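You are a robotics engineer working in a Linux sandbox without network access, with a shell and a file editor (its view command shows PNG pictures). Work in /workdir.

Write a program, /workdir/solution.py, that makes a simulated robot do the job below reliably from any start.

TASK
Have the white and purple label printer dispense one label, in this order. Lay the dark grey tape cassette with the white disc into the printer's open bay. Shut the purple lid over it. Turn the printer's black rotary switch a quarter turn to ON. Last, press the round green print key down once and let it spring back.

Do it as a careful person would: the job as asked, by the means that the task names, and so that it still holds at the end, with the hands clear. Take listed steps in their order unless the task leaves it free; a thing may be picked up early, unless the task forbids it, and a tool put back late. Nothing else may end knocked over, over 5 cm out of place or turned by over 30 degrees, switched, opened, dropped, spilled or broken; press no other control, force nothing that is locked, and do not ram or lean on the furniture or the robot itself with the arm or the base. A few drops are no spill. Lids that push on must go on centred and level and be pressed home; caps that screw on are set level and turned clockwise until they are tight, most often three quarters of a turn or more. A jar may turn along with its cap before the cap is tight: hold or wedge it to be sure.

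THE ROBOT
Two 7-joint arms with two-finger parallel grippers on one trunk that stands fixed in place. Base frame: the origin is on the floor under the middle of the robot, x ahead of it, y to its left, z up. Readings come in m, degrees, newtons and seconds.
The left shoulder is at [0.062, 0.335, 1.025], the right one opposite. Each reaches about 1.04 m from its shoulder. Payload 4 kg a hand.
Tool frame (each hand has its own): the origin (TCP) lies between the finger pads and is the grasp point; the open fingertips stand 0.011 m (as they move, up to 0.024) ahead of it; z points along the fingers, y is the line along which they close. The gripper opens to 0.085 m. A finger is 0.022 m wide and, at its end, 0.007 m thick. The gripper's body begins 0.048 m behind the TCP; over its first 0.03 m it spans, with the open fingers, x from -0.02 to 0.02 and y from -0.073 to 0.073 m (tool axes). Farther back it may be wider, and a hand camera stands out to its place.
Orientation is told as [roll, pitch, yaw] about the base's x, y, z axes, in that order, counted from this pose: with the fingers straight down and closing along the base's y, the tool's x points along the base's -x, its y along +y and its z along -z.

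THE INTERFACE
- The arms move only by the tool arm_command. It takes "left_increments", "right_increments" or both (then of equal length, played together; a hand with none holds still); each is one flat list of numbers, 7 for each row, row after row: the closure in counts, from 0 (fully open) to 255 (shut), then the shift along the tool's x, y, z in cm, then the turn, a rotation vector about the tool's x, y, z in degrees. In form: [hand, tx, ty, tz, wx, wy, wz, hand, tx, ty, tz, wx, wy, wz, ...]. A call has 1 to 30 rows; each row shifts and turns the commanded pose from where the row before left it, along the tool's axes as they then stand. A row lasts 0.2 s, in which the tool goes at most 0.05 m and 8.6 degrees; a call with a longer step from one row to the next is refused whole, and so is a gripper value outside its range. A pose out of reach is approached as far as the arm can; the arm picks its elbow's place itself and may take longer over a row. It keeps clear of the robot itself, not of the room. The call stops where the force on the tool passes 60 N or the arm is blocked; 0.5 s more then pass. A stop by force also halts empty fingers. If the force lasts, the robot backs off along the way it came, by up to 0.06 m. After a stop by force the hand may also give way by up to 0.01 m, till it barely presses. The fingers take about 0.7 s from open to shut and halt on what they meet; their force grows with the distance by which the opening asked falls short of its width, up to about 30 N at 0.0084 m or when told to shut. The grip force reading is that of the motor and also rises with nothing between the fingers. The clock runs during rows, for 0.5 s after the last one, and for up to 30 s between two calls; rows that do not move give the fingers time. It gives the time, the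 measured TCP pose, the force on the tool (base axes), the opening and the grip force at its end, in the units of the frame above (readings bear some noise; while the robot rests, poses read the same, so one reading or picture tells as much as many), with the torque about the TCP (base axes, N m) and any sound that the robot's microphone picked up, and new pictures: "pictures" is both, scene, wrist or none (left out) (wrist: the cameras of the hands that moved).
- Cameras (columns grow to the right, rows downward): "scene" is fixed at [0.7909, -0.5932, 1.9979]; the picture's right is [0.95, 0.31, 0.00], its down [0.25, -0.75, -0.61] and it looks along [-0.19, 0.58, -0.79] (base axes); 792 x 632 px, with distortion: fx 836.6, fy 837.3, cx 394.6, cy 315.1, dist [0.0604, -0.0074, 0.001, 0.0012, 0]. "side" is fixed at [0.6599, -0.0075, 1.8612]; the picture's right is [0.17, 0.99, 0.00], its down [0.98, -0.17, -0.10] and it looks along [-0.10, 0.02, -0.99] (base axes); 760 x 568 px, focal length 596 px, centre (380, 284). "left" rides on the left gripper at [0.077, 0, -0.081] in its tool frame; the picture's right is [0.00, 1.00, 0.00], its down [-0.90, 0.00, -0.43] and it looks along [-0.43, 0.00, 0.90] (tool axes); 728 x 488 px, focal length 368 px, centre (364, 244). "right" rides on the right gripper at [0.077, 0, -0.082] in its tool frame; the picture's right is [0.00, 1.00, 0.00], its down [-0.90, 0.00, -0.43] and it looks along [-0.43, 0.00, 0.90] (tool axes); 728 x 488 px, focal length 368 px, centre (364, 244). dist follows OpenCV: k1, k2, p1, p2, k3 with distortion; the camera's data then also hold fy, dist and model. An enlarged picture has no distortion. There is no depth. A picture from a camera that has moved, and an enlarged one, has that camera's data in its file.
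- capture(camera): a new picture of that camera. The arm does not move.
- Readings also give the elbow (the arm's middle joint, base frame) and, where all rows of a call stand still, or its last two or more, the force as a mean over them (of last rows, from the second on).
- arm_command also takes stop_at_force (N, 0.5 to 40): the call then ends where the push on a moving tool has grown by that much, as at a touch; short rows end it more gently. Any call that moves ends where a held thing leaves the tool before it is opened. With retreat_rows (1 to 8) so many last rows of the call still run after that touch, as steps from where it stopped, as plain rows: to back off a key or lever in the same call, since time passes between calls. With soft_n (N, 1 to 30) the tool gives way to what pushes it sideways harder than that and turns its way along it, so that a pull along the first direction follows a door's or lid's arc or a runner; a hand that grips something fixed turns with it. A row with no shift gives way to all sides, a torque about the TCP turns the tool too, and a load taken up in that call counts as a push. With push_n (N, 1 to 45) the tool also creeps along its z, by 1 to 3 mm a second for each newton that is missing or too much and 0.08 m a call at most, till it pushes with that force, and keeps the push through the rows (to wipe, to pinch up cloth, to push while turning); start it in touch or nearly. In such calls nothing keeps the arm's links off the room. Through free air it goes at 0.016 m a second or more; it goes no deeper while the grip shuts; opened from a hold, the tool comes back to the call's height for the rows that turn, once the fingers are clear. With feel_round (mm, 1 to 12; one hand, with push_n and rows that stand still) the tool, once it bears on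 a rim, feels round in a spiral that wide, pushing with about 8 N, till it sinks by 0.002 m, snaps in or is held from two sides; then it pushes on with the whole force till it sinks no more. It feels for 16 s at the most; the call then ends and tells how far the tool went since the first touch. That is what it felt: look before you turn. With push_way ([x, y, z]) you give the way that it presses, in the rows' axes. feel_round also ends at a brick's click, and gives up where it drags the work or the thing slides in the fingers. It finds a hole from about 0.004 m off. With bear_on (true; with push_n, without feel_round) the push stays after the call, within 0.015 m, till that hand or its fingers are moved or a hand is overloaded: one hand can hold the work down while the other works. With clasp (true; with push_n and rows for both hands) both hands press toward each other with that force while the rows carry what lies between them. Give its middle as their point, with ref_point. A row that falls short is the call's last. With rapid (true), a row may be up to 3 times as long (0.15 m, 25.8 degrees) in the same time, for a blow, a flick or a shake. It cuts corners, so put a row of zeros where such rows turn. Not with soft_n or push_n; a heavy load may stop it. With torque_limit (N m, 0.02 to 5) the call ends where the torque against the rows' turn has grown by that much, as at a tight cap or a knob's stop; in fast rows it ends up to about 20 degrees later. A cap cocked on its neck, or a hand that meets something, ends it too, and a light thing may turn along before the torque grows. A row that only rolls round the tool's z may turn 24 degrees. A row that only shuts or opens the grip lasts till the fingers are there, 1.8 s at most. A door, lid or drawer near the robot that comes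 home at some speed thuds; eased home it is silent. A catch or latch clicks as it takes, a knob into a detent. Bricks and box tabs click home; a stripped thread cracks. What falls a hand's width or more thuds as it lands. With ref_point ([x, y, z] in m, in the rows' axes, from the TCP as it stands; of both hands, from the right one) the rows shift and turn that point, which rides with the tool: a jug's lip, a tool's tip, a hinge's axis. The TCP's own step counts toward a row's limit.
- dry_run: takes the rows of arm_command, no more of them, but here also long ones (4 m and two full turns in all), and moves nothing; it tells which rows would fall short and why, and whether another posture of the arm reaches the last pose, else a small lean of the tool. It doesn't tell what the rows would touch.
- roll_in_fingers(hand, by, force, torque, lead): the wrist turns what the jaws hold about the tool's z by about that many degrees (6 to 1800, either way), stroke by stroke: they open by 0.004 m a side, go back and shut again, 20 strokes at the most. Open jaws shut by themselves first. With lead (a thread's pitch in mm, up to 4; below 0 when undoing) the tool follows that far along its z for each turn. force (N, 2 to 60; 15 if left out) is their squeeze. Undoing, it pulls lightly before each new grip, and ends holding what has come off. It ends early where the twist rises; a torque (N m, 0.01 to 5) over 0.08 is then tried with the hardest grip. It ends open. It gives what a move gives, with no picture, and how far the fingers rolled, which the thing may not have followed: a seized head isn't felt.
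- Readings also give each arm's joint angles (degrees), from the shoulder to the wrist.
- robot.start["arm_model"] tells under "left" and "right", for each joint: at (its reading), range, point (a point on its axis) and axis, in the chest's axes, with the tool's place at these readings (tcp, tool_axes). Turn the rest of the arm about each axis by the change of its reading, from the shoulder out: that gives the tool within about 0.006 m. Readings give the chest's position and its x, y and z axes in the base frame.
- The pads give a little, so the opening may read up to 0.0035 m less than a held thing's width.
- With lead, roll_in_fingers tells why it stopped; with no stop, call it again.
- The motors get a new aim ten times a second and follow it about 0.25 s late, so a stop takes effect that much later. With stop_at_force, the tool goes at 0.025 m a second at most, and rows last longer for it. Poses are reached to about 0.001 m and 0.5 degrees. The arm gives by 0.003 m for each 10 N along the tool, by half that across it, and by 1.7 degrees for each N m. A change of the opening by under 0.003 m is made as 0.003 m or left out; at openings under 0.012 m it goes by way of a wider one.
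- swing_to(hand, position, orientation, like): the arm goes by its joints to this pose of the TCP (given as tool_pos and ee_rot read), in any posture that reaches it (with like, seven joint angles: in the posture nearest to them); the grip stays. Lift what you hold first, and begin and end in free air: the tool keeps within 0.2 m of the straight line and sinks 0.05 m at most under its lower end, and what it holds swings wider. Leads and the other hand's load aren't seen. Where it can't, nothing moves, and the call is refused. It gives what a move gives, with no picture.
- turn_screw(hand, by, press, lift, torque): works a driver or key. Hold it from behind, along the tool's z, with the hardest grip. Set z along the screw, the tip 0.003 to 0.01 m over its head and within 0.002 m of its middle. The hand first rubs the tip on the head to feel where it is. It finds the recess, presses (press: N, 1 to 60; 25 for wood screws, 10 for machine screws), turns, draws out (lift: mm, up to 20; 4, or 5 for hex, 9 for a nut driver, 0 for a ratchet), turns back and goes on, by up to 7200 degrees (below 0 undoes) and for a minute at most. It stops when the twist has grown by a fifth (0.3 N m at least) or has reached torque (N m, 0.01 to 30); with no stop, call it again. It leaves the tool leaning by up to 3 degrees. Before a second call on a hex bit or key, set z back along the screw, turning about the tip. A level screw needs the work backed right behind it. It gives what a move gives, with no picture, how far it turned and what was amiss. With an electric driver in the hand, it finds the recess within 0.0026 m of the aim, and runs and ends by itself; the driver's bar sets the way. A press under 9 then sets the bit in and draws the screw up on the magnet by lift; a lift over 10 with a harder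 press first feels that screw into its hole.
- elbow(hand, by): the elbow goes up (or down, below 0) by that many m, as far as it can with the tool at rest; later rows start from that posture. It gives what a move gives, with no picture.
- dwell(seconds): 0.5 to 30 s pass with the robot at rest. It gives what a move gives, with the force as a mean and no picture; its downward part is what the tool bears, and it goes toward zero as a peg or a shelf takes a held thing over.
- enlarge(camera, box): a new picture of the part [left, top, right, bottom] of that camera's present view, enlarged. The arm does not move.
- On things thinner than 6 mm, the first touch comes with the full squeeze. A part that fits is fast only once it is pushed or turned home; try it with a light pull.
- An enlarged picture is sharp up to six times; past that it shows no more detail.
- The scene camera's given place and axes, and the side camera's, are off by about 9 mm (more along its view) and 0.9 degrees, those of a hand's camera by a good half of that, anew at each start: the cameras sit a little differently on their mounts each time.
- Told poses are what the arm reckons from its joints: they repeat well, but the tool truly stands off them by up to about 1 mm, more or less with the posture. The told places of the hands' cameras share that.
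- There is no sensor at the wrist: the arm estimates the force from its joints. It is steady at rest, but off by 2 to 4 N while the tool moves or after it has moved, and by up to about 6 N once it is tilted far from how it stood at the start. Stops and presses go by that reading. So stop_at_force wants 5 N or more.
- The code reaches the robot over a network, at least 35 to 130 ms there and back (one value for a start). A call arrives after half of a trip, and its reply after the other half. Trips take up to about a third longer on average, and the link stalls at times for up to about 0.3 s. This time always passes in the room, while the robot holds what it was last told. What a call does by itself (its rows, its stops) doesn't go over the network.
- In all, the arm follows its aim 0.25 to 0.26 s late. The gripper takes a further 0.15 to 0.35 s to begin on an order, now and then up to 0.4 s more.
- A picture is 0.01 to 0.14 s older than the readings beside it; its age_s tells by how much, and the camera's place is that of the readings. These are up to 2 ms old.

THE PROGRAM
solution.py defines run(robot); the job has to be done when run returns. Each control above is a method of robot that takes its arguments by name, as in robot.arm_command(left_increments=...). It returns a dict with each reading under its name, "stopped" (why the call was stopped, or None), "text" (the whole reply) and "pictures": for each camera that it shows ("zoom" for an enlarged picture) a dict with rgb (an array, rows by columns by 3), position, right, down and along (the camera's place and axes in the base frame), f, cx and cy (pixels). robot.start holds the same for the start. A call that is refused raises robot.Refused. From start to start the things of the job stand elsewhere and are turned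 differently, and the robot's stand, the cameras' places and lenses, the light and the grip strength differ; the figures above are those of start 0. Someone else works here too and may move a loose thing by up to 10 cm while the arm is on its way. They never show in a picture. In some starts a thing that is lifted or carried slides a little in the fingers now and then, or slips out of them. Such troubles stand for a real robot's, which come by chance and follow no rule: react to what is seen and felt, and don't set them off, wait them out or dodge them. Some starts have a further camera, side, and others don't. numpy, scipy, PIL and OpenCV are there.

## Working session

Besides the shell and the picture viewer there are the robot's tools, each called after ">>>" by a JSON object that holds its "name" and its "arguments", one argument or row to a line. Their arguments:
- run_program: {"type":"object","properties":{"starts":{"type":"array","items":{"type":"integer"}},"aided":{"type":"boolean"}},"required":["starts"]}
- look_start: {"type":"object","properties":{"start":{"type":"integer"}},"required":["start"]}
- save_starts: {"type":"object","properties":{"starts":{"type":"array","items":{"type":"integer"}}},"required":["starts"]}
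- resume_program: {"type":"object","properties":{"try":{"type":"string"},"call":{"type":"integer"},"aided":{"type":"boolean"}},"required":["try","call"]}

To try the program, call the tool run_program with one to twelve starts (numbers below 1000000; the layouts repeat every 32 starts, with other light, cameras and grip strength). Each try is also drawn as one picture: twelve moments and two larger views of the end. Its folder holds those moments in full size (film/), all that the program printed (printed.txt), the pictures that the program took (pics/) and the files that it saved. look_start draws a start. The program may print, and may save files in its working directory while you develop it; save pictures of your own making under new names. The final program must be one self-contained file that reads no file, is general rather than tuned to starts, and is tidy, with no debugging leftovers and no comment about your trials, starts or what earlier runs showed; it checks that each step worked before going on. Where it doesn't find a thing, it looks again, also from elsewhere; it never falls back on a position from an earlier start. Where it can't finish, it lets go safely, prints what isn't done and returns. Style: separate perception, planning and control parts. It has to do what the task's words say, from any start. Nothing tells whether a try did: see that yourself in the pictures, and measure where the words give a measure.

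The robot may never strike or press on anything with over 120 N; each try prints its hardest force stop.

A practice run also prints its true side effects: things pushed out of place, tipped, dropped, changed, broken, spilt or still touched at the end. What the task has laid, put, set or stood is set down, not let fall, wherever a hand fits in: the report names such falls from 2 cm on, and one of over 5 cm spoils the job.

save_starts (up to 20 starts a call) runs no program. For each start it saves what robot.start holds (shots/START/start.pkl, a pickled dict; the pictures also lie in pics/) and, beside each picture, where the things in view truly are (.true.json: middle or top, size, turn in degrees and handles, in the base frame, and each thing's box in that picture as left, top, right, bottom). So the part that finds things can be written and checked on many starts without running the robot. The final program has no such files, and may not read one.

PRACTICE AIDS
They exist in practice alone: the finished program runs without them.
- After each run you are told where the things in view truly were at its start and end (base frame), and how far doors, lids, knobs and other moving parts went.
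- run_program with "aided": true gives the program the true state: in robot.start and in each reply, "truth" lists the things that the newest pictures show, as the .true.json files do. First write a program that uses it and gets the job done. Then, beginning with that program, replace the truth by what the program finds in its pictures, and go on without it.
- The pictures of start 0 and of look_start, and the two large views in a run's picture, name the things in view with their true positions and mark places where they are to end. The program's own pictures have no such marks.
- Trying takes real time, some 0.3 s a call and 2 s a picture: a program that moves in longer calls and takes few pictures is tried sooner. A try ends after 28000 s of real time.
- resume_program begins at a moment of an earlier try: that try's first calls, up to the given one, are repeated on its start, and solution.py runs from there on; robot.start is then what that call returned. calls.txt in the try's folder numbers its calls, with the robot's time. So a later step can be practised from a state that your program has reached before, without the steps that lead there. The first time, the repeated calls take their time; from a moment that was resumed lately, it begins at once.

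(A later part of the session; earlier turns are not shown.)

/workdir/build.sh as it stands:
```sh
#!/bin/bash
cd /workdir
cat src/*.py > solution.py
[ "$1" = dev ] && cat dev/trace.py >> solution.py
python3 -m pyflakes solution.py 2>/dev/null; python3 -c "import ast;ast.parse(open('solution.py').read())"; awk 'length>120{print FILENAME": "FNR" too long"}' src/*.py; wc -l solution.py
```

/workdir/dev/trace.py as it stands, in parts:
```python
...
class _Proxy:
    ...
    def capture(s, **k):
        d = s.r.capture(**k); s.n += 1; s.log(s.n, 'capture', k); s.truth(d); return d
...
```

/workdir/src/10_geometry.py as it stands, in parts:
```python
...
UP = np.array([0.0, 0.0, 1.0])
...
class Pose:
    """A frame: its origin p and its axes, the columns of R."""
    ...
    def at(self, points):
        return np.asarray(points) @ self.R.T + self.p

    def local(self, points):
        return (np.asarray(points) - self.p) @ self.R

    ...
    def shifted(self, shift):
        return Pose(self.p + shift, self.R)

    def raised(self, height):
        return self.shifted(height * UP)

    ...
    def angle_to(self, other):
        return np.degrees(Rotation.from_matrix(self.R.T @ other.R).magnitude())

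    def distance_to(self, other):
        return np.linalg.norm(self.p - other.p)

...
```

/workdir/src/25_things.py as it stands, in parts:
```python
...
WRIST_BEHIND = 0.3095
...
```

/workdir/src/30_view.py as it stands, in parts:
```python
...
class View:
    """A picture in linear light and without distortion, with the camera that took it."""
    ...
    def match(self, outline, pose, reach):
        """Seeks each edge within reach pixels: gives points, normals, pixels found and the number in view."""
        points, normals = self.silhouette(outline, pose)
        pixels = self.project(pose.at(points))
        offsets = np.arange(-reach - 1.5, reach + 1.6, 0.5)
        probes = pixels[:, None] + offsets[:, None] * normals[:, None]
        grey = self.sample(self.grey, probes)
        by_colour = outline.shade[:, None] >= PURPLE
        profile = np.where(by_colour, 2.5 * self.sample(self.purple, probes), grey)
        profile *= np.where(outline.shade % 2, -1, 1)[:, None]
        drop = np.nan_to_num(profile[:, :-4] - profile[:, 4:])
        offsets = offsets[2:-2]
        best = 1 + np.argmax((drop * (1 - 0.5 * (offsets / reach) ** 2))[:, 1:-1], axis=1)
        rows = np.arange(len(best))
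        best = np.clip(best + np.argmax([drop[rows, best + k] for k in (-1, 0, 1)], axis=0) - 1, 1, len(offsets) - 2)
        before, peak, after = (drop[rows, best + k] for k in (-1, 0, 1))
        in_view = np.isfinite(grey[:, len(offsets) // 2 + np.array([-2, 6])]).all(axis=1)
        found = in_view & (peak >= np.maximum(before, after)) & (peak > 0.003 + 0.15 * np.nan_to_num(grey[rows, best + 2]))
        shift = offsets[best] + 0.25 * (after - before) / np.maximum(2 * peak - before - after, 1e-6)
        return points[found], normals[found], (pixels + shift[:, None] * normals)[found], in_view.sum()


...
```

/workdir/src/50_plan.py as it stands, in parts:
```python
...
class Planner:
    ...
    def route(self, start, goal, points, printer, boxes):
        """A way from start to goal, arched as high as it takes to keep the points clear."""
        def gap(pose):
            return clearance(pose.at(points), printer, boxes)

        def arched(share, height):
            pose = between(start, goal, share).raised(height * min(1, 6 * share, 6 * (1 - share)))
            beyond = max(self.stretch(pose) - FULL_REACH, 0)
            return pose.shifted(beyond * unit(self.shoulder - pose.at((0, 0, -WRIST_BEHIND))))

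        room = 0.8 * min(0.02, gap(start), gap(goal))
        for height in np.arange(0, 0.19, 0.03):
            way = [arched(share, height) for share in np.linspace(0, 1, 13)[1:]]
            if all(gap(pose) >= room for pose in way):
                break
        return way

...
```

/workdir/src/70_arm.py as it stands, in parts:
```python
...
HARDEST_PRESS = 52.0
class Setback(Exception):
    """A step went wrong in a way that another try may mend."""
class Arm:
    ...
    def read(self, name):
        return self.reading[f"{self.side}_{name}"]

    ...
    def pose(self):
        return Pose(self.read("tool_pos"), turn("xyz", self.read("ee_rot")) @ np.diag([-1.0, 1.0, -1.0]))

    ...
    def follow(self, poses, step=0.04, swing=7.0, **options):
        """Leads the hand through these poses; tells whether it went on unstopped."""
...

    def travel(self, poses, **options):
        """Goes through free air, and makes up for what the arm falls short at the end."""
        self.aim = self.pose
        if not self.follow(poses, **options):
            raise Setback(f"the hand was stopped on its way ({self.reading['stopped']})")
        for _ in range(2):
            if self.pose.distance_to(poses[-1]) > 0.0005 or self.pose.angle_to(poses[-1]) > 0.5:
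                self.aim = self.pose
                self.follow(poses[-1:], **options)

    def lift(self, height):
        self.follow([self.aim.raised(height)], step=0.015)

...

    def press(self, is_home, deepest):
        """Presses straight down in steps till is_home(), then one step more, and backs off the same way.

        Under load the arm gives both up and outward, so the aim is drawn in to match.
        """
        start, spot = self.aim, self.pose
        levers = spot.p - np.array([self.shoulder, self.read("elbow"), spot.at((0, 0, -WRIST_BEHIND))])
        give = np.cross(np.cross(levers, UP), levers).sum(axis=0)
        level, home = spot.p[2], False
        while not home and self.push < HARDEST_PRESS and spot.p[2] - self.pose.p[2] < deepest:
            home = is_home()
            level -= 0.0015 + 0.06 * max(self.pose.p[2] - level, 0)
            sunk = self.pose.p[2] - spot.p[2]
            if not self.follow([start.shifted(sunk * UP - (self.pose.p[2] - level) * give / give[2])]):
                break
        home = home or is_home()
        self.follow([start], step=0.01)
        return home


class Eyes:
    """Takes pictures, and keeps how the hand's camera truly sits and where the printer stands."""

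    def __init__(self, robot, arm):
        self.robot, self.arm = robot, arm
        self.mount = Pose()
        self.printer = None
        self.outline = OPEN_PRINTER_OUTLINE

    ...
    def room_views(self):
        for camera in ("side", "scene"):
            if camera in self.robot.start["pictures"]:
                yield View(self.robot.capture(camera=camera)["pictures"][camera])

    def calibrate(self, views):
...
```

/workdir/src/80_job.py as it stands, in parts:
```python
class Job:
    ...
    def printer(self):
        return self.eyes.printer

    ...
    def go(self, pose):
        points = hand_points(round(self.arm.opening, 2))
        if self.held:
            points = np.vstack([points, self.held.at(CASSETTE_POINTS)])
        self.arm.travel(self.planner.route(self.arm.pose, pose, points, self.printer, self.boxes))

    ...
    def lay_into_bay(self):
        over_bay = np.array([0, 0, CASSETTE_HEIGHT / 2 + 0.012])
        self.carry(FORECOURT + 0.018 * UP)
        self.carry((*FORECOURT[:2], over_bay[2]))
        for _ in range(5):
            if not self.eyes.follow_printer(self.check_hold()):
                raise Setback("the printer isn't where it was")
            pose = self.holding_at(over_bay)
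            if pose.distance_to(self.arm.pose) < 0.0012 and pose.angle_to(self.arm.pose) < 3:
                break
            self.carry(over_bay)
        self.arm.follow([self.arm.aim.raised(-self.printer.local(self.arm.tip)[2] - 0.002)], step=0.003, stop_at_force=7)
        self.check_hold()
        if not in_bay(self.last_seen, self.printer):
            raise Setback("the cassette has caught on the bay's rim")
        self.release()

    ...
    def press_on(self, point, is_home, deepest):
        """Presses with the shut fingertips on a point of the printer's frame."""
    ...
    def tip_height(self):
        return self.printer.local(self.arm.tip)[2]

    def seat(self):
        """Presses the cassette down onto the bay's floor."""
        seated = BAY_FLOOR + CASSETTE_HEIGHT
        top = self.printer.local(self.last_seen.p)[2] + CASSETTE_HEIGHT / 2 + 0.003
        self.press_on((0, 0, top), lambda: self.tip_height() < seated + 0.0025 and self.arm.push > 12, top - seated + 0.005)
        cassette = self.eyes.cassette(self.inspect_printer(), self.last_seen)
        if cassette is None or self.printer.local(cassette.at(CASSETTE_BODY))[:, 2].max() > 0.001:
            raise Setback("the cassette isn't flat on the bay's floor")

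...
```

```bash
cd /workdir && wc -l solution.py src/*.py && sed -e 's/ el \[[^]]*\]//' -e 's/ q \[[^]]*\]//' runs/012_start1/trace.txt | cut -c1-190 | sed -n '28,260p' | grep -v "go/travel" | head -190
```

```text
  1199 solution.py
    12 src/00_head.py
    69 src/10_geometry.py
    53 src/20_outline.py
   108 src/25_things.py
   119 src/30_view.py
   136 src/35_find.py
   199 src/50_plan.py
   144 src/70_arm.py
   310 src/80_job.py
  2349 total
      T cassette [0.565, -0.046, 0.888] 0 -120.0; bay [0.83, 0.06, 0.92]  -90.0; lid 110.0; switch 0.0; key -0.0
22 t37.2 survey/view/view/picture r1 [0.7499, 0.042, 1.0625] az-15.5 t25.3 F [1.4, -0.9, -1.5] w 0.0853 
      T cassette [0.565, -0.046, 0.888] 0 -120.0; bay [0.83, 0.06, 0.92]  -90.0; lid 110.0; switch 0.0; key -0.0
      > track_printer [0.8304, 0.0602, 0.9401] yaw -0.2 slope 0.0 share 0.92 n 203
23 t40.3 load_cassette/inspect_printer/look_at/go r12 [0.7279, 0.0469, 1.0551] az-15.2 t34.8 F [1.2, -1.8, -2.0] w 0.0853 
24 t41.1 load_cassette/inspect_printer/look_at/view r1 [0.7282, 0.047, 1.0549] az-15.2 t34.8 F [1.3, -1.9, -2.0] w 0.0853 
      T cassette [0.565, -0.046, 0.888] 0 -120.0; bay [0.83, 0.06, 0.92]  -90.0; lid 110.0; switch 0.0; key -0.0
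      > track_printer [0.8305, 0.0605, 0.9401] yaw -0.2 slope 0.0 share 0.95 n 206
25 capture {'camera': 'side'}
      T cassette [0.565, -0.046, 0.888] 0 -120.0; bay [0.83, 0.06, 0.92]  -90.0; lid 110.0; switch 0.0; key -0.0
      > cassette None
26 capture {'camera': 'scene'}
      T cassette [0.565, -0.046, 0.888] 0 -120.0; bay [0.83, 0.06, 0.92]  -90.0; lid 110.0; switch 0.0; key -0.0
      > cassette None
27 t44.4 load_cassette/seek_cassette/cassette_hints/look_at r12 [0.6368, 0.064, 1.133] az-16.2 t25.4 F [2.4, -1.1, -1.3] w 0.0853 
28 t45.2 load_cassette/seek_cassette/cassette_hints/look_at r1 [0.6369, 0.0641, 1.1343] az-16.2 t24.9 F [2.0, -0.6, -1.5] w 0.0853 
29 t46.0 load_cassette/seek_cassette/cassette_hints/look_at r1 [0.6367, 0.0641, 1.1341] az-16.2 t24.8 F [2.0, -0.5, -1.5] w 0.0853 
      T cassette [0.565, -0.046, 0.888] 0 -120.0; bay [0.83, 0.06, 0.92]  -90.0; lid 110.0; switch 0.0; key -0.0
      > cassette None
30 t49.0 load_cassette/seek_cassette/cassette_hints/look_at r12 [0.4689, 0.1007, 1.1339] az-19.2 t25.3 F [0.1, -0.4, -1.2] w 0.0853 
31 t49.8 load_cassette/seek_cassette/cassette_hints/look_at r1 [0.4689, 0.1007, 1.1339] az-19.2 t25.2 F [0.4, -0.7, -1.1] w 0.0853 
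      T cassette [0.565, -0.046, 0.888] 0 -120.0; bay [0.83, 0.06, 0.92]  -90.0; lid 110.0; switch 0.0; key -0.0
      > cassette [0.5646, -0.0458, 0.8896] yaw -120.4 slope 0.4
32 t52.9 load_cassette/seek_cassette/look_at/go r12 [0.5032, -0.0167, 1.035] az-25.7 t24.8 F [0.5, -1.1, -1.7] w 0.0853 
33 t53.7 load_cassette/seek_cassette/look_at/go r1 [0.5039, -0.016, 1.035] az-25.8 t24.8 F [1.2, -1.2, -1.4] w 0.0853 
34 t54.5 load_cassette/seek_cassette/look_at/go r1 [0.5034, -0.017, 1.0339] az-25.7 t25.3 F [1.5, -1.5, -0.9] w 0.0853 
35 t55.3 load_cassette/seek_cassette/look_at/view r1 [0.5035, -0.0171, 1.0339] az-25.7 t25.3 F [1.5, -1.5, -0.9] w 0.0853 
      T cassette [0.565, -0.046, 0.888] 0 -120.0; bay [0.83, 0.06, 0.92]  -90.0; lid 110.0; switch 0.0; key -0.0
      > cassette [0.5654, -0.0459, 0.8874] yaw -120.3 slope 0.8
39 t60.7 load_cassette/pick/confirm/view r1 [0.5542, -0.0397, 0.9653] az-29.7 t34.1 F [1.5, -2.0, -1.7] w 0.0853 
      T cassette [0.565, -0.046, 0.888] 0 -120.0; bay [0.83, 0.06, 0.92]  -90.0; lid 110.0; switch 0.0; key -0.0
      > cassette [0.5661, -0.0458, 0.8874] yaw -120.5 slope 1.3
40 t63.9 load_cassette/pick/travel r12 [0.5647, -0.0449, 0.9092] az-30.1 t34.0 F [1.4, -1.4, -1.3] w 0.0853 
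41 t64.7 load_cassette/pick/travel r1 [0.5648, -0.0451, 0.9097] az-30.1 t34.1 F [1.5, -1.4, -1.2] w 0.0853 
42 t65.5 load_cassette/pick/confirm/view r1 [0.5648, -0.0451, 0.9097] az-30.1 t34.1 F [1.4, -1.4, -1.2] w 0.0853 
      T cassette [0.565, -0.046, 0.888] 0 -120.0; bay [0.83, 0.06, 0.92]  -90.0; lid 110.0; switch 0.0; key -0.0
      > cassette [0.5663, -0.0458, 0.8877] yaw -120.5 slope 0.7
43 t67.2 load_cassette/pick/open_to r1 [0.5652, -0.0458, 0.9098] az-30.8 t33.8 F [2.7, -0.8, -1.4] w 0.062 
44 t68.2 load_cassette/pick/lift r2 [0.5647, -0.0457, 0.9278] az-30.8 t33.8 F [2.2, -1.6, -2.3] w 0.062 
45 t69.0 load_cassette/pick/check_hold/view r1 [0.5646, -0.0454, 0.9273] az-30.8 t33.8 F [2.0, -1.4, -2.6] w 0.062 
      T cassette [0.565, -0.045, 0.905] 0 -120.0; bay [0.83, 0.06, 0.92]  -90.0; lid 110.0; switch 0.0; key -0.0
      > cassette [0.5659, -0.0451, 0.905] yaw -120.5 slope 0.9
46 t72.0 load_cassette/lay_into_bay/carry/go r12 [0.6651, 0.0596, 0.9285] az-0.4 t34.9 F [0.3, -1.8, -2.1] w 0.062 
47 t72.8 load_cassette/lay_into_bay/carry/go r1 [0.6637, 0.06, 0.9295] az-0.0 t34.4 F [0.9, -1.7, -2.7] w 0.062 
48 t73.6 load_cassette/lay_into_bay/carry/go r1 [0.6642, 0.0611, 0.9282] az-0.0 t34.4 F [1.4, -1.3, -2.2] w 0.062 
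49 t76.6 load_cassette/lay_into_bay/carry/go r12 [0.6651, 0.0592, 0.9826] az-0.3 t34.9 F [0.6, -1.0, -3.1] w 0.062 
50 t77.4 load_cassette/lay_into_bay/carry/go r1 [0.6639, 0.061, 0.9818] az-0.3 t34.9 F [0.8, -0.9, -3.3] w 0.062 
51 t78.2 load_cassette/lay_into_bay/carry/go r1 [0.6643, 0.0596, 0.9831] az-0.8 t34.2 F [1.8, -0.4, -2.9] w 0.062 
52 t79.0 load_cassette/lay_into_bay/check_hold/view r1 [0.6643, 0.0599, 0.9831] az-0.8 t34.2 F [1.8, -0.4, -2.8] w 0.062 
      T cassette [0.665, 0.06, 0.961] 0 -90.0; bay [0.83, 0.06, 0.92]  -90.0; lid 110.0; switch 0.0; key -0.0
      > cassette [0.6657, 0.0606, 0.9604] yaw -90.3 slope 0.7
      > track_printer [0.829, 0.0611, 0.9401] yaw -0.0 slope 0.0 share 0.91 n 125
53 t82.0 load_cassette/lay_into_bay/carry/go r12 [0.8275, 0.0601, 0.9827] az-0.2 t35.1 F [1.0, -0.2, -1.7] w 0.062 
54 t82.8 load_cassette/lay_into_bay/check_hold/view r1 [0.8273, 0.0602, 0.983] az-0.2 t35.2 F [0.8, -0.7, -2.4] w 0.062 
      T cassette [0.828, 0.06, 0.961] 1 -90.0; bay [0.83, 0.06, 0.92]  -90.0; lid 110.0; switch 0.0; key -0.0
      > cassette [0.8288, 0.0614, 0.9606] yaw -90.3 slope 0.8
      > track_printer [0.8321, 0.0616, 0.9401] yaw -0.4 slope 0.0 share 0.89 n 64
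55 t85.9 load_cassette/lay_into_bay/carry/go r12 [0.8307, 0.0605, 0.9818] az0.1 t34.7 F [0.0, 0.2, -2.0] w 0.062 
56 t86.7 load_cassette/lay_into_bay/carry/go r1 [0.8308, 0.0604, 0.9828] az0.1 t34.7 F [-0.1, 0.2, -1.8] w 0.062 
57 t87.5 load_cassette/lay_into_bay/check_hold/view r1 [0.8307, 0.0604, 0.9829] az0.1 t34.7 F [-0.1, 0.3, -1.9] w 0.062 
      T cassette [0.831, 0.06, 0.961] 1 -90.0; bay [0.83, 0.06, 0.92]  -90.0; lid 110.0; switch 0.0; key -0.0
      > cassette [0.8316, 0.0614, 0.9602] yaw -90.3 slope 0.8
      > track_printer [0.8318, 0.0619, 0.9401] yaw -0.5 slope 0.0 share 0.90 n 55
58 t89.7 load_cassette/lay_into_bay r8 [0.8303, 0.0601, 0.9628] az-0.1 t34.9 F [-0.9, -0.6, 1.7] w 0.062 
59 t90.5 load_cassette/lay_into_bay/check_hold/view r1 [0.8303, 0.0601, 0.9625] az-0.1 t34.9 F [-0.9, -0.6, 1.8] w 0.062 
      T cassette [0.831, 0.06, 0.941] 1 -90.0; bay [0.83, 0.06, 0.92]  -90.0; lid 110.0; switch 0.0; key -0.0
      > cassette [0.8315, 0.0609, 0.9397] yaw -90.3 slope 0.5
60 t92.1 load_cassette/lay_into_bay/release/open_to r1 [0.83, 0.0602, 0.9592] az-0.1 t34.9 F [0.8, 0.1, -0.8] w 0.072 
61 t93.5 load_cassette/lay_into_bay/release r4 [0.8185, 0.0608, 1.0153] az0.1 t34.8 F [0.4, -0.2, -3.1] w 0.0715 
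62 t94.7 load_cassette/seek_cassette/look_at/open_to r1 [0.8187, 0.0607, 1.0156] az0.0 t34.9 F [0.5, -0.6, -3.0] w 0.0853 
63 t97.8 load_cassette/seek_cassette/look_at/go r12 [0.7641, 0.0777, 1.0859] az-13.7 t25.3 F [1.7, 0.9, -2.3] w 0.0853 
64 t98.6 load_cassette/seek_cassette/look_at/go r1 [0.7638, 0.0768, 1.086] az-13.5 t25.3 F [1.2, 0.4, -2.7] w 0.0853 
65 t99.4 load_cassette/seek_cassette/look_at/view r1 [0.7639, 0.0768, 1.086] az-13.4 t25.3 F [1.3, 0.4, -2.8] w 0.0853 
      T cassette [0.831, 0.06, 0.94] 1 -90.0; bay [0.83, 0.06, 0.92]  -90.0; lid 110.0; switch 0.0; key -0.0
      > cassette [0.831, 0.0602, 0.9391] yaw -90.3 slope 0.7
66 t101.0 load_cassette/seat/press_on/open_to r1 [0.7639, 0.0768, 1.086] az-13.4 t25.3 F [1.2, 0.4, -2.7] w 0.0 
67 t104.0 load_cassette/seat/press_on/go r12 [0.8298, 0.0626, 0.9973] az-13.1 t30.3 F [1.3, -0.6, -2.0] w 0.0 
68 t105.0 load_cassette/seat/press_on/go r1 [0.8296, 0.0619, 0.9958] az-13.6 t29.7 F [0.6, -0.1, -1.5] w 0.0 
69 t105.8 load_cassette/seat/press_on/go r1 [0.8288, 0.0627, 0.9972] az-13.8 t30.3 F [-0.2, -0.2, -1.2] w 0.0 
70 t107.2 load_cassette/seat/press_on/travel r4 [0.8286, 0.0623, 0.979] az-13.2 t29.7 F [1.8, -1.0, -2.0] w 0.0 
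71 t108.0 load_cassette/seat/press_on/travel r1 [0.8304, 0.063, 0.9803] az-13.3 t30.2 F [0.8, -1.9, -1.7] w 0.0 
72 t108.8 load_cassette/seat/press_on/travel r1 [0.8284, 0.0622, 0.9792] az-13.8 t30.2 F [1.2, -1.7, -0.9] w 0.0 
73 t109.7 load_cassette/seat/press_on/press r1 [0.8285, 0.0621, 0.9767] az-13.8 t30.2 F [0.8, -1.0, -1.0] w 0.0 
74 t110.5 load_cassette/seat/press_on/press r1 [0.8287, 0.0619, 0.9761] az-13.8 t30.2 F [0.8, -0.9, -0.9] w 0.0 
75 t111.3 load_cassette/seat/press_on/press r1 [0.8287, 0.062, 0.9748] az-13.8 t30.2 F [0.7, -1.1, -0.7] w 0.0 
76 t112.2 load_cassette/seat/press_on/press r1 [0.8284, 0.0619, 0.9742] az-13.8 t30.2 F [0.1, -0.8, 1.1] w 0.0 
77 t113.0 load_cassette/seat/press_on/press r1 [0.8279, 0.0621, 0.9728] az-13.8 t30.2 F [-0.4, -1.2, 1.8] w 0.0 
78 t113.8 load_cassette/seat/press_on/press r1 [0.8279, 0.0619, 0.9709] az-13.9 t30.2 F [-1.6, -1.3, 1.8] w 0.0 
79 t114.6 load_cassette/seat/press_on/press r1 [0.8282, 0.0621, 0.969] az-13.6 t30.1 F [-1.5, -0.8, 1.9] w 0.0 
80 t115.4 load_cassette/seat/press_on/press r1 [0.8279, 0.0623, 0.9685] az-13.8 t30.3 F [0.1, -1.5, 2.8] w 0.0 
81 t116.2 load_cassette/seat/press_on/press r1 [0.8281, 0.0622, 0.9673] az-13.8 t30.4 F [0.8, -1.9, 1.7] w 0.0 
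82 t117.0 load_cassette/seat/press_on/press r1 [0.8285, 0.0621, 0.9653] az-13.9 t30.4 F [0.8, -1.9, 1.5] w 0.0 
83 t117.8 load_cassette/seat/press_on/press r1 [0.8286, 0.062, 0.9642] az-13.8 t30.4 F [1.1, -1.7, 1.3] w 0.0 
84 t118.6 load_cassette/seat/press_on/press r1 [0.8286, 0.0623, 0.9624] az-13.7 t30.0 F [0.8, -0.9, 2.1] w 0.0 
85 t119.4 load_cassette/seat/press_on/press r1 [0.8285, 0.0623, 0.9623] az-13.7 t30.1 F [0.1, -0.5, 3.6] w 0.0 
86 t120.2 load_cassette/seat/press_on/press r1 [0.8284, 0.0623, 0.9623] az-13.7 t30.3 F [2.0, -0.9, 4.0] w 0.0 
87 t121.0 load_cassette/seat/press_on/press r1 [0.8284, 0.0623, 0.9623] az-13.7 t30.4 F [1.4, -0.5, 5.8] w 0.0 
88 t121.8 load_cassette/seat/press_on/press r1 [0.8283, 0.0623, 0.9623] az-13.9 t30.5 F [0.8, -0.3, 7.5] w 0.0 
89 t122.5 load_cassette/seat/press_on/press r1 [0.8282, 0.0624, 0.9623] az-13.8 t30.8 F [1.6, -0.4, 8.9] w 0.0 
90 t123.3 load_cassette/seat/press_on/press r1 [0.8282, 0.0624, 0.9623] az-13.8 t30.9 F [1.0, -0.3, 10.7] w 0.0 
91 t124.1 load_cassette/seat/press_on/press r1 [0.8281, 0.0624, 0.9622] az-13.8 t31.1 F [2.1, -0.9, 12.5] w 0.0 
92 t124.9 load_cassette/seat/press_on/press r1 [0.8281, 0.0622, 0.9621] az-13.8 t31.3 F [1.3, -0.6, 15.1] w 0.0 
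93 t127.1 load_cassette/seat/press_on/press r4 [0.8292, 0.0613, 0.9806] az-13.7 t29.9 F [1.2, -1.3, -1.7] w 0.0 
94 t129.0 load_cassette/seat/press_on/lift r3 [0.829, 0.0628, 1.0099] az-13.6 t29.9 F [1.1, -1.0, -1.7] w 0.0 
95 t130.8 load_cassette/seat/inspect_printer/look_at r1 [0.829, 0.0628, 1.0094] az-13.6 t29.9 F [0.8, -1.2, -1.8] w 0.0853 
96 t133.8 load_cassette/seat/inspect_printer/look_at r12 [0.7292, 0.0491, 1.0552] az-15.7 t34.9 F [1.5, -1.8, -2.6] w 0.0853 
97 t134.6 load_cassette/seat/inspect_printer/look_at r1 [0.7288, 0.0475, 1.0544] az-15.3 t35.2 F [0.2, -0.8, -1.5] w 0.0853 
98 t135.4 load_cassette/seat/inspect_printer/look_at r1 [0.729, 0.0488, 1.0544] az-15.4 t35.1 F [1.1, -0.2, -1.7] w 0.0853 
99 t136.2 load_cassette/seat/inspect_printer/look_at r1 [0.7289, 0.0487, 1.0546] az-15.4 t35.1 F [1.1, -0.2, -1.7] w 0.0853 
      T cassette [0.83, 0.06, 0.928] 0 -90.0; bay [0.83, 0.06, 0.92]  -90.0; lid 110.0; switch 0.0; key -0.0
      > track_printer [0.8304, 0.0602, 0.9401] yaw -0.2 slope 0.0 share 0.97 n 210
      > cassette [0.8311, 0.06, 0.9275] yaw -90.6 slope 0.2
100 t138.0 shut_lid/open_to r1 [0.7289, 0.0487, 1.0546] az-15.4 t35.1 F [1.1, -0.2, -1.7] w 0.0 
104 t143.8 shut_lid/travel r2 [0.9057, 0.0607, 1.0565] az-5.1 t48.0 F [0.6, -1.3, -3.6] w 0.0 
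105 t144.6 shut_lid/travel r1 [0.9049, 0.059, 1.0575] az-5.1 t48.2 F [1.4, -2.1, -2.5] w 0.0 
106 t145.3 shut_lid/travel r1 [0.9064, 0.0612, 1.0557] az-5.0 t47.6 F [0.1, -1.3, -1.2] w 0.0 
107 t151.9 shut_lid r30 [0.7858, 0.0609, 0.9791] az-5.1 t47.7 F [0.7, -1.7, -1.9] w 0.0 
108 t152.7 shut_lid/press r1 [0.7859, 0.0609, 0.978] az-5.1 t47.7 F [0.0, -1.4, -2.0] w 0.0 
109 t153.5 shut_lid/press r1 [0.785, 0.0611, 0.9755] az-5.1 t47.7 F [0.8, -3.0, -1.7] w 0.0 
110 t154.3 shut_lid/press r1 [0.7863, 0.0618, 0.9747] az-5.1 t47.7 F [1.3, -2.8, -1.1] w 0.0 
111 t155.1 shut_lid/press r1 [0.7854, 0.0621, 0.9725] az-5.1 t47.8 F [2.0, -1.8, -1.5] w 0.0 
112 t156.7 shut_lid/press r1 [0.7856, 0.061, 0.9724] az-5.1 t47.9 F [1.1, -1.7, 0.3] w 0.0 
113 t157.5 shut_lid/press r1 [0.7856, 0.061, 0.9722] az-5.2 t47.9 F [0.8, -1.6, 1.4] w 0.0 
114 t158.3 shut_lid/press r1 [0.7855, 0.061, 0.9719] az-5.2 t48.2 F [2.1, -2.1, 2.9] w 0.0 
115 t159.1 shut_lid/press r1 [0.7852, 0.0613, 0.9715] az-5.2 t48.3 F [1.5, -1.8, 3.9] w 0.0 
116 t159.8 shut_lid/press r1 [0.7852, 0.0613, 0.9713] az-5.3 t48.4 F [0.6, -1.6, 5.6] w 0.0 
117 t160.6 shut_lid/press r1 [0.7851, 0.0613, 0.9711] az-5.3 t48.6 F [1.5, -2.0, 6.2] w 0.0 
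118 t161.4 shut_lid/press r1 [0.7852, 0.0613, 0.9691] az-5.3 t48.6 F [1.4, -2.1, 6.9] w 0.0  heard: click
119 t162.2 shut_lid/press r1 [0.7852, 0.0613, 0.9689] az-5.3 t48.7 F [0.6, -1.8, 8.7] w 0.0 
120 t164.2 shut_lid/press r3 [0.7859, 0.0608, 0.979] az-5.1 t47.7 F [0.0, -1.2, -2.3] w 0.0 
121 t165.3 shut_lid/lift r2 [0.7858, 0.0605, 1.0095] az-5.1 t47.7 F [-0.4, -2.6, -2.4] w 0.0 
122 t167.1 shut_lid/inspect_printer/look_at/open_to r1 [0.7857, 0.0605, 1.0092] az-5.1 t47.7 F [-0.3, -2.5, -2.4] w 0.0853 
123 t170.9 shut_lid/inspect_printer/look_at/go r12 [0.728, 0.0475, 1.0539] az-15.5 t35.2 F [-0.1, -1.6, -2.2] w 0.0853 
124 t171.7 shut_lid/inspect_printer/look_at/go r1 [0.7285, 0.0462, 1.0546] az-15.4 t35.2 F [1.5, -1.6, -2.3] w 0.0853 
125 t172.5 shut_lid/inspect_printer/look_at/go r1 [0.7276, 0.0465, 1.055] az-16.1 t34.6 F [1.7, -1.5, -1.5] w 0.0853 
126 t173.3 shut_lid/inspect_printer/look_at/view r1 [0.7276, 0.0467, 1.0551] az-16.1 t34.6 F [1.6, -1.4, -1.7] w 0.0853 
      T cassette [0.83, 0.06, 0.928] 0 -90.0; bay [0.83, 0.06, 0.92]  -90.0; lid -0.0; switch 0.0; key -0.0
      > track_printer [0.8304, 0.0604, 0.9401] yaw -0.3 slope 0.0 share 0.96 n 143
      > lid_covers_bay True
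127 t176.3 turn_switch/inspect_printer/look_at/go r12 [0.7275, 0.0466, 1.0552] az-15.5 t35.2 F [1.8, -1.1, -2.4] w 0.0853 
128 t177.1 turn_switch/inspect_printer/look_at/go r1 [0.7278, 0.0474, 1.0555] az-15.0 t35.2 F [1.0, -1.3, -1.0] w 0.0853 
129 t177.9 turn_switch/inspect_printer/look_at/go r1 [0.7279, 0.0471, 1.0542] az-16.1 t34.6 F [2.0, -1.2, -1.5] w 0.0853 
130 t178.7 turn_switch/inspect_printer/look_at/view r1 [0.728, 0.0471, 1.0541] az-16.1 t34.6 F [1.8, -1.3, -1.5] w 0.0853 
      T cassette [0.83, 0.06, 0.928] 0 -90.0; bay [0.83, 0.06, 0.92]  -90.0; lid -0.0; switch 0.0; key -0.0
      > track_printer [0.8306, 0.0602, 0.9401] yaw -0.2 slope 0.0 share 0.97 n 145
      > switch_bearing 48.0
131 t180.1 turn_switch/open_to r1 [0.728, 0.0471, 1.0541] az-16.1 t34.6 F [1.8, -1.3, -1.5] w 0.0452 
134 t186.1 turn_switch/travel r7 [0.82, -0.0289, 0.9748] az19.4 t52.1 F [0.3, -0.5, -2.2] w 0.0452 
135 t186.8 turn_switch/travel r1 [0.8216, -0.0282, 0.9749] az19.5 t52.1 F [0.2, -0.7, -1.5] w 0.0452 
136 t188.0 turn_switch/travel r1 [0.8207, -0.0278, 0.9746] az20.2 t51.7 F [1.5, -1.0, -0.8] w 0.0452 
137 t189.4 turn_switch/open_to r1 [0.8206, -0.0282, 0.9751] az20.0 t51.7 F [2.3, -1.8, -1.0] w 0.01 
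138 t191.8 turn_switch r9 [0.8206, -0.0222, 0.9752] az-14.7 t52.0 F [2.8, -2.2, -1.9] w 0.01 
139 t193.2 turn_switch/open_to r1 [0.8203, -0.0224, 0.9744] az-14.7 t51.5 F [2.1, -2.1, -1.8] w 0.0455 
140 t194.6 turn_switch/lift r3 [0.8201, -0.0216, 1.0047] az-14.7 t51.5 F [1.8, -1.9, -1.5] w 0.0455 
141 t196.0 turn_switch/inspect_printer/look_at/open_to r1 [0.8202, -0.0217, 1.0048] az-14.6 t51.5 F [1.6, -2.0, -1.6] w 0.0853 
142 t199.0 turn_switch/inspect_printer/look_at/go r12 [0.7283, 0.0477, 1.0542] az-15.9 t35.3 F [1.7, -2.8, -1.7] w 0.0853 
143 t199.9 turn_switch/inspect_printer/look_at/go r1 [0.7278, 0.0469, 1.0549] az-15.9 t35.3 F [0.9, -2.2, -2.0] w 0.0853 
144 t200.7 turn_switch/inspect_printer/look_at/view r1 [0.7278, 0.0469, 1.0552] az-15.9 t35.3 F [1.0, -2.2, -2.1] w 0.0853 
      T cassette [0.831, 0.06, 0.928] 0 -91.0; bay [0.831, 0.06, 0.92]  -91.0; lid -0.0; switch 59.2; key -0.0
      > track_printer [0.8316, 0.0602, 0.9401] yaw -1.0 slope 0.0 share 0.95 n 142
      > switch_bearing -13.0
145 t202.1 turn_switch/open_to r1 [0.7279, 0.0468, 1.0551] az-16.0 t34.8 F [1.4, -1.4, -2.2] w 0.0452 
149 t209.5 turn_switch/travel r7 [0.8213, -0.0227, 0.9782] az-14.1 t37.0 F [1.7, -1.6, -2.0] w 0.0452 
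150 t210.3 turn_switch/travel r1 [0.8203, -0.0221, 0.9774] az-14.7 t36.9 F [1.7, -1.7, -1.3] w 0.0452 
151 t211.1 turn_switch/travel r1 [0.8213, -0.0229, 0.9781] az-13.6 t37.0 F [1.8, -2.3, -2.3] w 0.0452 
152 t212.5 turn_switch/open_to r1 [0.8212, -0.0227, 0.9777] az-13.6 t37.0 F [2.7, -2.4, -2.6] w 0.01 
153 t214.9 turn_switch r9 [0.8243, -0.0177, 0.9776] az-47.2 t36.9 F [0.6, -2.2, -1.2] w 0.01  heard: click
154 t216.2 turn_switch/open_to r1 [0.824, -0.0188, 0.9777] az-47.2 t36.9 F [1.6, -2.3, -0.9] w 0.0455 
155 t217.2 turn_switch/lift r2 [0.8237, -0.0185, 1.0073] az-47.3 t36.8 F [3.9, -2.1, -2.2] w 0.0455 
156 t218.6 turn_switch/inspect_printer/look_at/open_to r1 [0.8239, -0.0184, 1.0077] az-47.2 t36.9 F [3.3, -2.0, -1.8] w 0.0853 
157 t222.4 turn_switch/inspect_printer/look_at/go r12 [0.7286, 0.0469, 1.054] az-15.9 t35.0 F [0.6, -1.9, -1.6] w 0.0853 
158 t223.2 turn_switch/inspect_printer/look_at/go r1 [0.7287, 0.0471, 1.0541] az-15.9 t35.0 F [0.6, -1.9, -1.7] w 0.0853 
159 t224.0 turn_switch/inspect_printer/look_at/go r1 [0.7286, 0.047, 1.0553] az-15.4 t35.0 F [0.5, -1.2, -2.5] w 0.0853 
160 t224.8 turn_switch/inspect_printer/look_at/view r1 [0.7287, 0.0472, 1.0551] az-15.4 t35.0 F [0.5, -1.2, -2.5] w 0.0853 
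      T cassette [0.834, 0.06, 0.928] 0 -93.0; bay [0.834, 0.06, 0.92]  -93.0; lid -0.0; switch 90.0; key -0.0
      > track_printer [0.8351, 0.0602, 0.9401] yaw -2.9 slope 0.0 share 0.96 n 145
      > switch_bearing -43.0
      > lamp_lit True
161 t226.4 print_label/press_on/open_to r1 [0.7287, 0.0472, 1.0551] az-15.4 t35.0 F [0.5, -1.2, -2.5] w 0.0 
165 t233.2 print_label/press_on/travel r4 [0.7529, -0.0252, 0.9559] az-18.1 t30.3 F [2.0, -2.1, -1.5] w 0.0 
166 t233.9 print_label/press_on/travel r1 [0.7538, -0.0258, 0.9569] az-19.3 t29.8 F [0.1, -2.4, -2.0] w 0.0 
167 t234.7 print_label/press_on/travel r1 [0.7532, -0.0241, 0.9568] az-19.1 t29.9 F [0.7, -2.5, -1.9] w 0.0 
168 t235.5 print_label/press_on/press r1 [0.7531, -0.0242, 0.9546] az-19.1 t29.9 F [1.4, -1.9, -1.2] w 0.0 
169 t236.3 print_label/press_on/press r1 [0.753, -0.0242, 0.9537] az-19.1 t29.9 F [1.7, -2.0, -0.7] w 0.0 
170 t237.9 print_label/press_on/press r1 [0.7534, -0.0248, 0.9514] az-18.9 t29.9 F [1.7, -1.3, -0.2] w 0.0 
171 t238.7 print_label/press_on/press r1 [0.7531, -0.0251, 0.9502] az-19.1 t29.9 F [1.3, -2.3, 0.8] w 0.0  heard: click
172 t239.5 print_label/press_on/press r1 [0.7529, -0.0249, 0.949] az-19.1 t30.0 F [2.2, -2.3, 1.6] w 0.0 
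173 t241.1 print_label/press_on/press r1 [0.7531, -0.0247, 0.9563] az-18.6 t30.2 F [0.6, -1.4, -2.3] w 0.0 
174 t242.5 print_label/press_on/lift r3 [0.7529, -0.0247, 0.9865] az-18.6 t30.2 F [2.2, -1.7, -2.6] w 0.0 
175 t244.7 print_label/inspect_printer/look_at/open_to r1 [0.7529, -0.0246, 0.9862] az-18.6 t30.2 F [2.2, -1.7, -2.7] w 0.0848 
```

View /workdir/runs/012_start1/film.png

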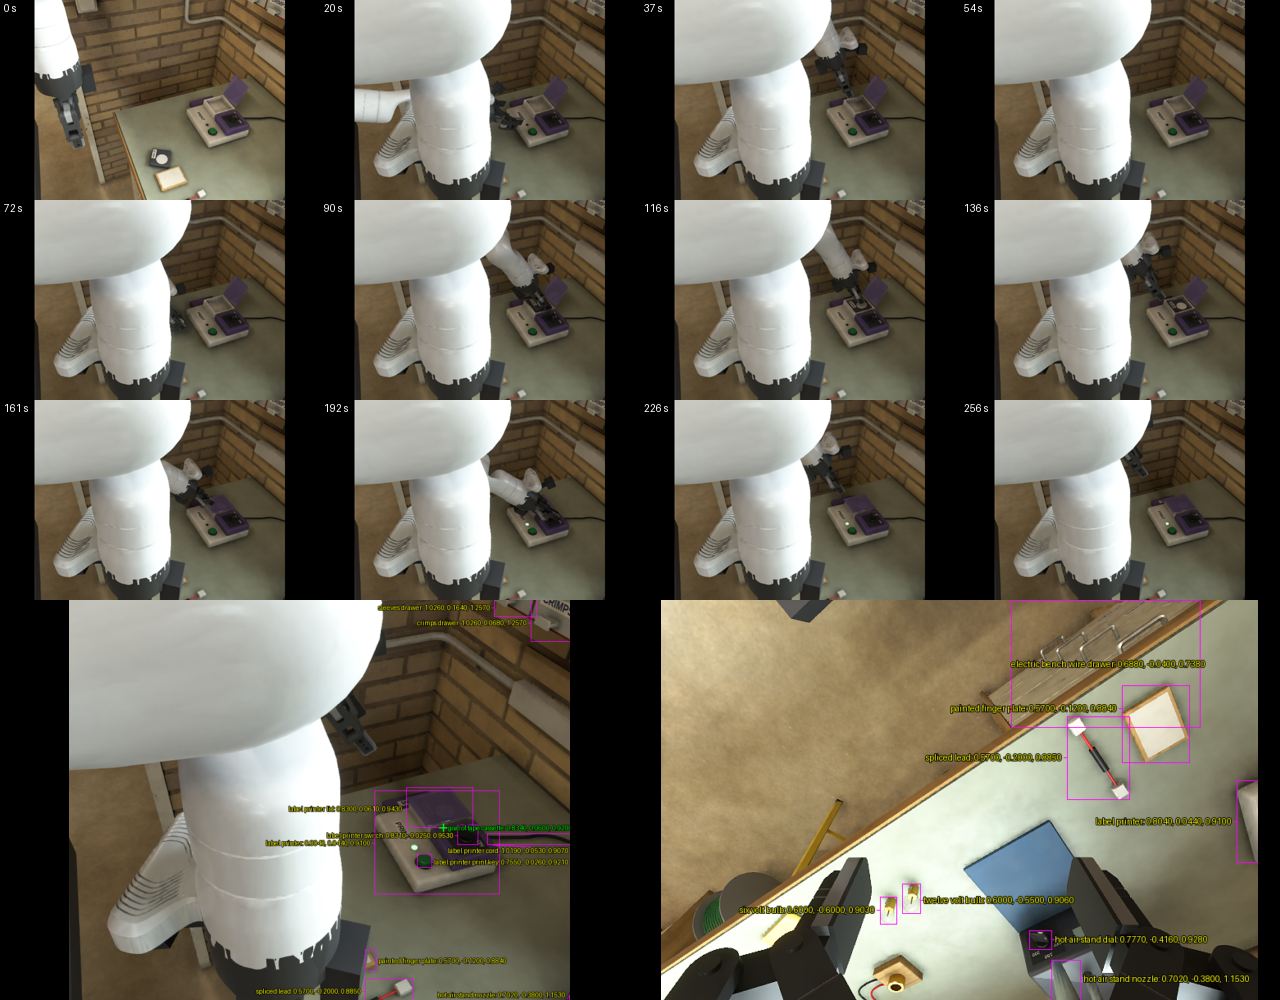

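```bash
cd /workdir && python3 - <<'E'
s=open('src/70_arm.py').read()
a=s.index("    def travel(");b=s.index("    def lift(")
s=s[:a]+'''    def travel(self, poses, **options):
        """Goes through free air, and makes up for what the hand is off at the end."""
        if not self.follow(poses, **options):
            raise Setback(f"the hand was stopped on its way ({self.reading['stopped']})")
        if self.pose.angle_to(self.aim) > 1.2:
            self.aim = self.pose
        if self.pose.distance_to(poses[-1]) > 0.0015 or self.pose.angle_to(poses[-1]) > 1.2:
            self.aim = Pose(self.pose.p, self.aim.R)
            self.follow(poses[-1:], **options)

'''+s[b:]
a=s.index("    def press(");b=s.index("class Eyes")
s=s[:a]+'''    def press(self, is_home, deepest):
        """Presses straight down in steps till is_home(), then two steps more, and backs off the same way.

        Under load the arm gives both up and outward, so the aim is drawn in to match.
        """
        start, spot = self.aim, self.pose
        levers = spot.p - np.array([self.shoulder, self.read("elbow"), spot.at((0, 0, -WRIST_BEHIND))])
        give = np.cross(np.cross(levers, UP), levers).sum(axis=0)
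        asked = sunk = steps_home = 0
        while steps_home < 2 and self.push < HARDEST_PRESS and sunk < deepest:
            steps_home += is_home()
            asked += 0.0015 + 0.06 * max(asked - sunk, 0)
            if not self.follow([start.shifted(-sunk * UP - (asked - sunk) * give / give[2])]):
                break
            sunk = spot.p[2] - self.pose.p[2]
        home = steps_home > 0 or is_home()
        self.follow([start], step=0.01)
        return home


'''+s[b:]
s=s.replace('''        for camera in ("side", "scene"):
            if camera in self.robot.start["pictures"]:
                yield View(self.robot.capture(camera=camera)["pictures"][camera])
''','''        """New views from the room's cameras, then those from before the arms moved."""
        first = self.robot.start["pictures"]
        cameras = [camera for camera in ("side", "scene") if camera in first]
        for camera in cameras:
            yield View(self.robot.capture(camera=camera)["pictures"][camera])
        for camera in cameras:
            yield View(first[camera])
''')
open('src/70_arm.py','w').write(s)
s=open('src/80_job.py').read()
s=s.replace("self.planner.route(self.arm.pose, pose,","self.planner.route(self.arm.aim, pose,")
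s=s.replace('''        self.arm.follow([self.arm.aim.raised(-self.printer.local(self.arm.tip)[2] - 0.002)], step=0.003, stop_at_force=7)
''','''        self.arm.follow([self.arm.aim.raised(-self.tip_height() - 0.002)], step=0.003, stop_at_force=7)
''')
s=s.replace('''        self.press_on((0, 0, top), lambda: self.tip_height() < seated + 0.0025 and self.arm.push > 12, top - seated + 0.005)
''','''        self.press_on((0, 0, top), lambda: self.tip_height() < seated + 0.0025 and self.arm.push > 10,
                      top - seated + 0.005)
''')
s=s.replace("if pose.distance_to(self.arm.pose) < 0.0012","if pose.distance_to(self.arm.pose) < 0.0015")
open('src/80_job.py','w').write(s)
s=open('src/50_plan.py').read()
s=s.replace('''        room = 0.8 * min(0.02, gap(start), gap(goal))
''','''        room = 0.8 * min(0.02, gap(start), gap(goal))
        if start.distance_to(goal) < 0.005 and start.angle_to(goal) < 5:
            return [goal]
''')
open('src/50_plan.py','w').write(s)
s=open('src/30_view.py').read()
s=s.replace('''        found = in_view & (peak >= np.maximum(before, after)) & (peak > 0.003 + 0.15 * np.nan_to_num(grey[rows, best + 2]))
''','''        least_drop = 0.003 + 0.15 * np.nan_to_num(grey[rows, best + 2])
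        found = in_view & (peak >= np.maximum(before, after)) & (peak > least_drop)
''')
open('src/30_view.py','w').write(s)
E
./build.sh dev
```

```text
1207 solution.py
```

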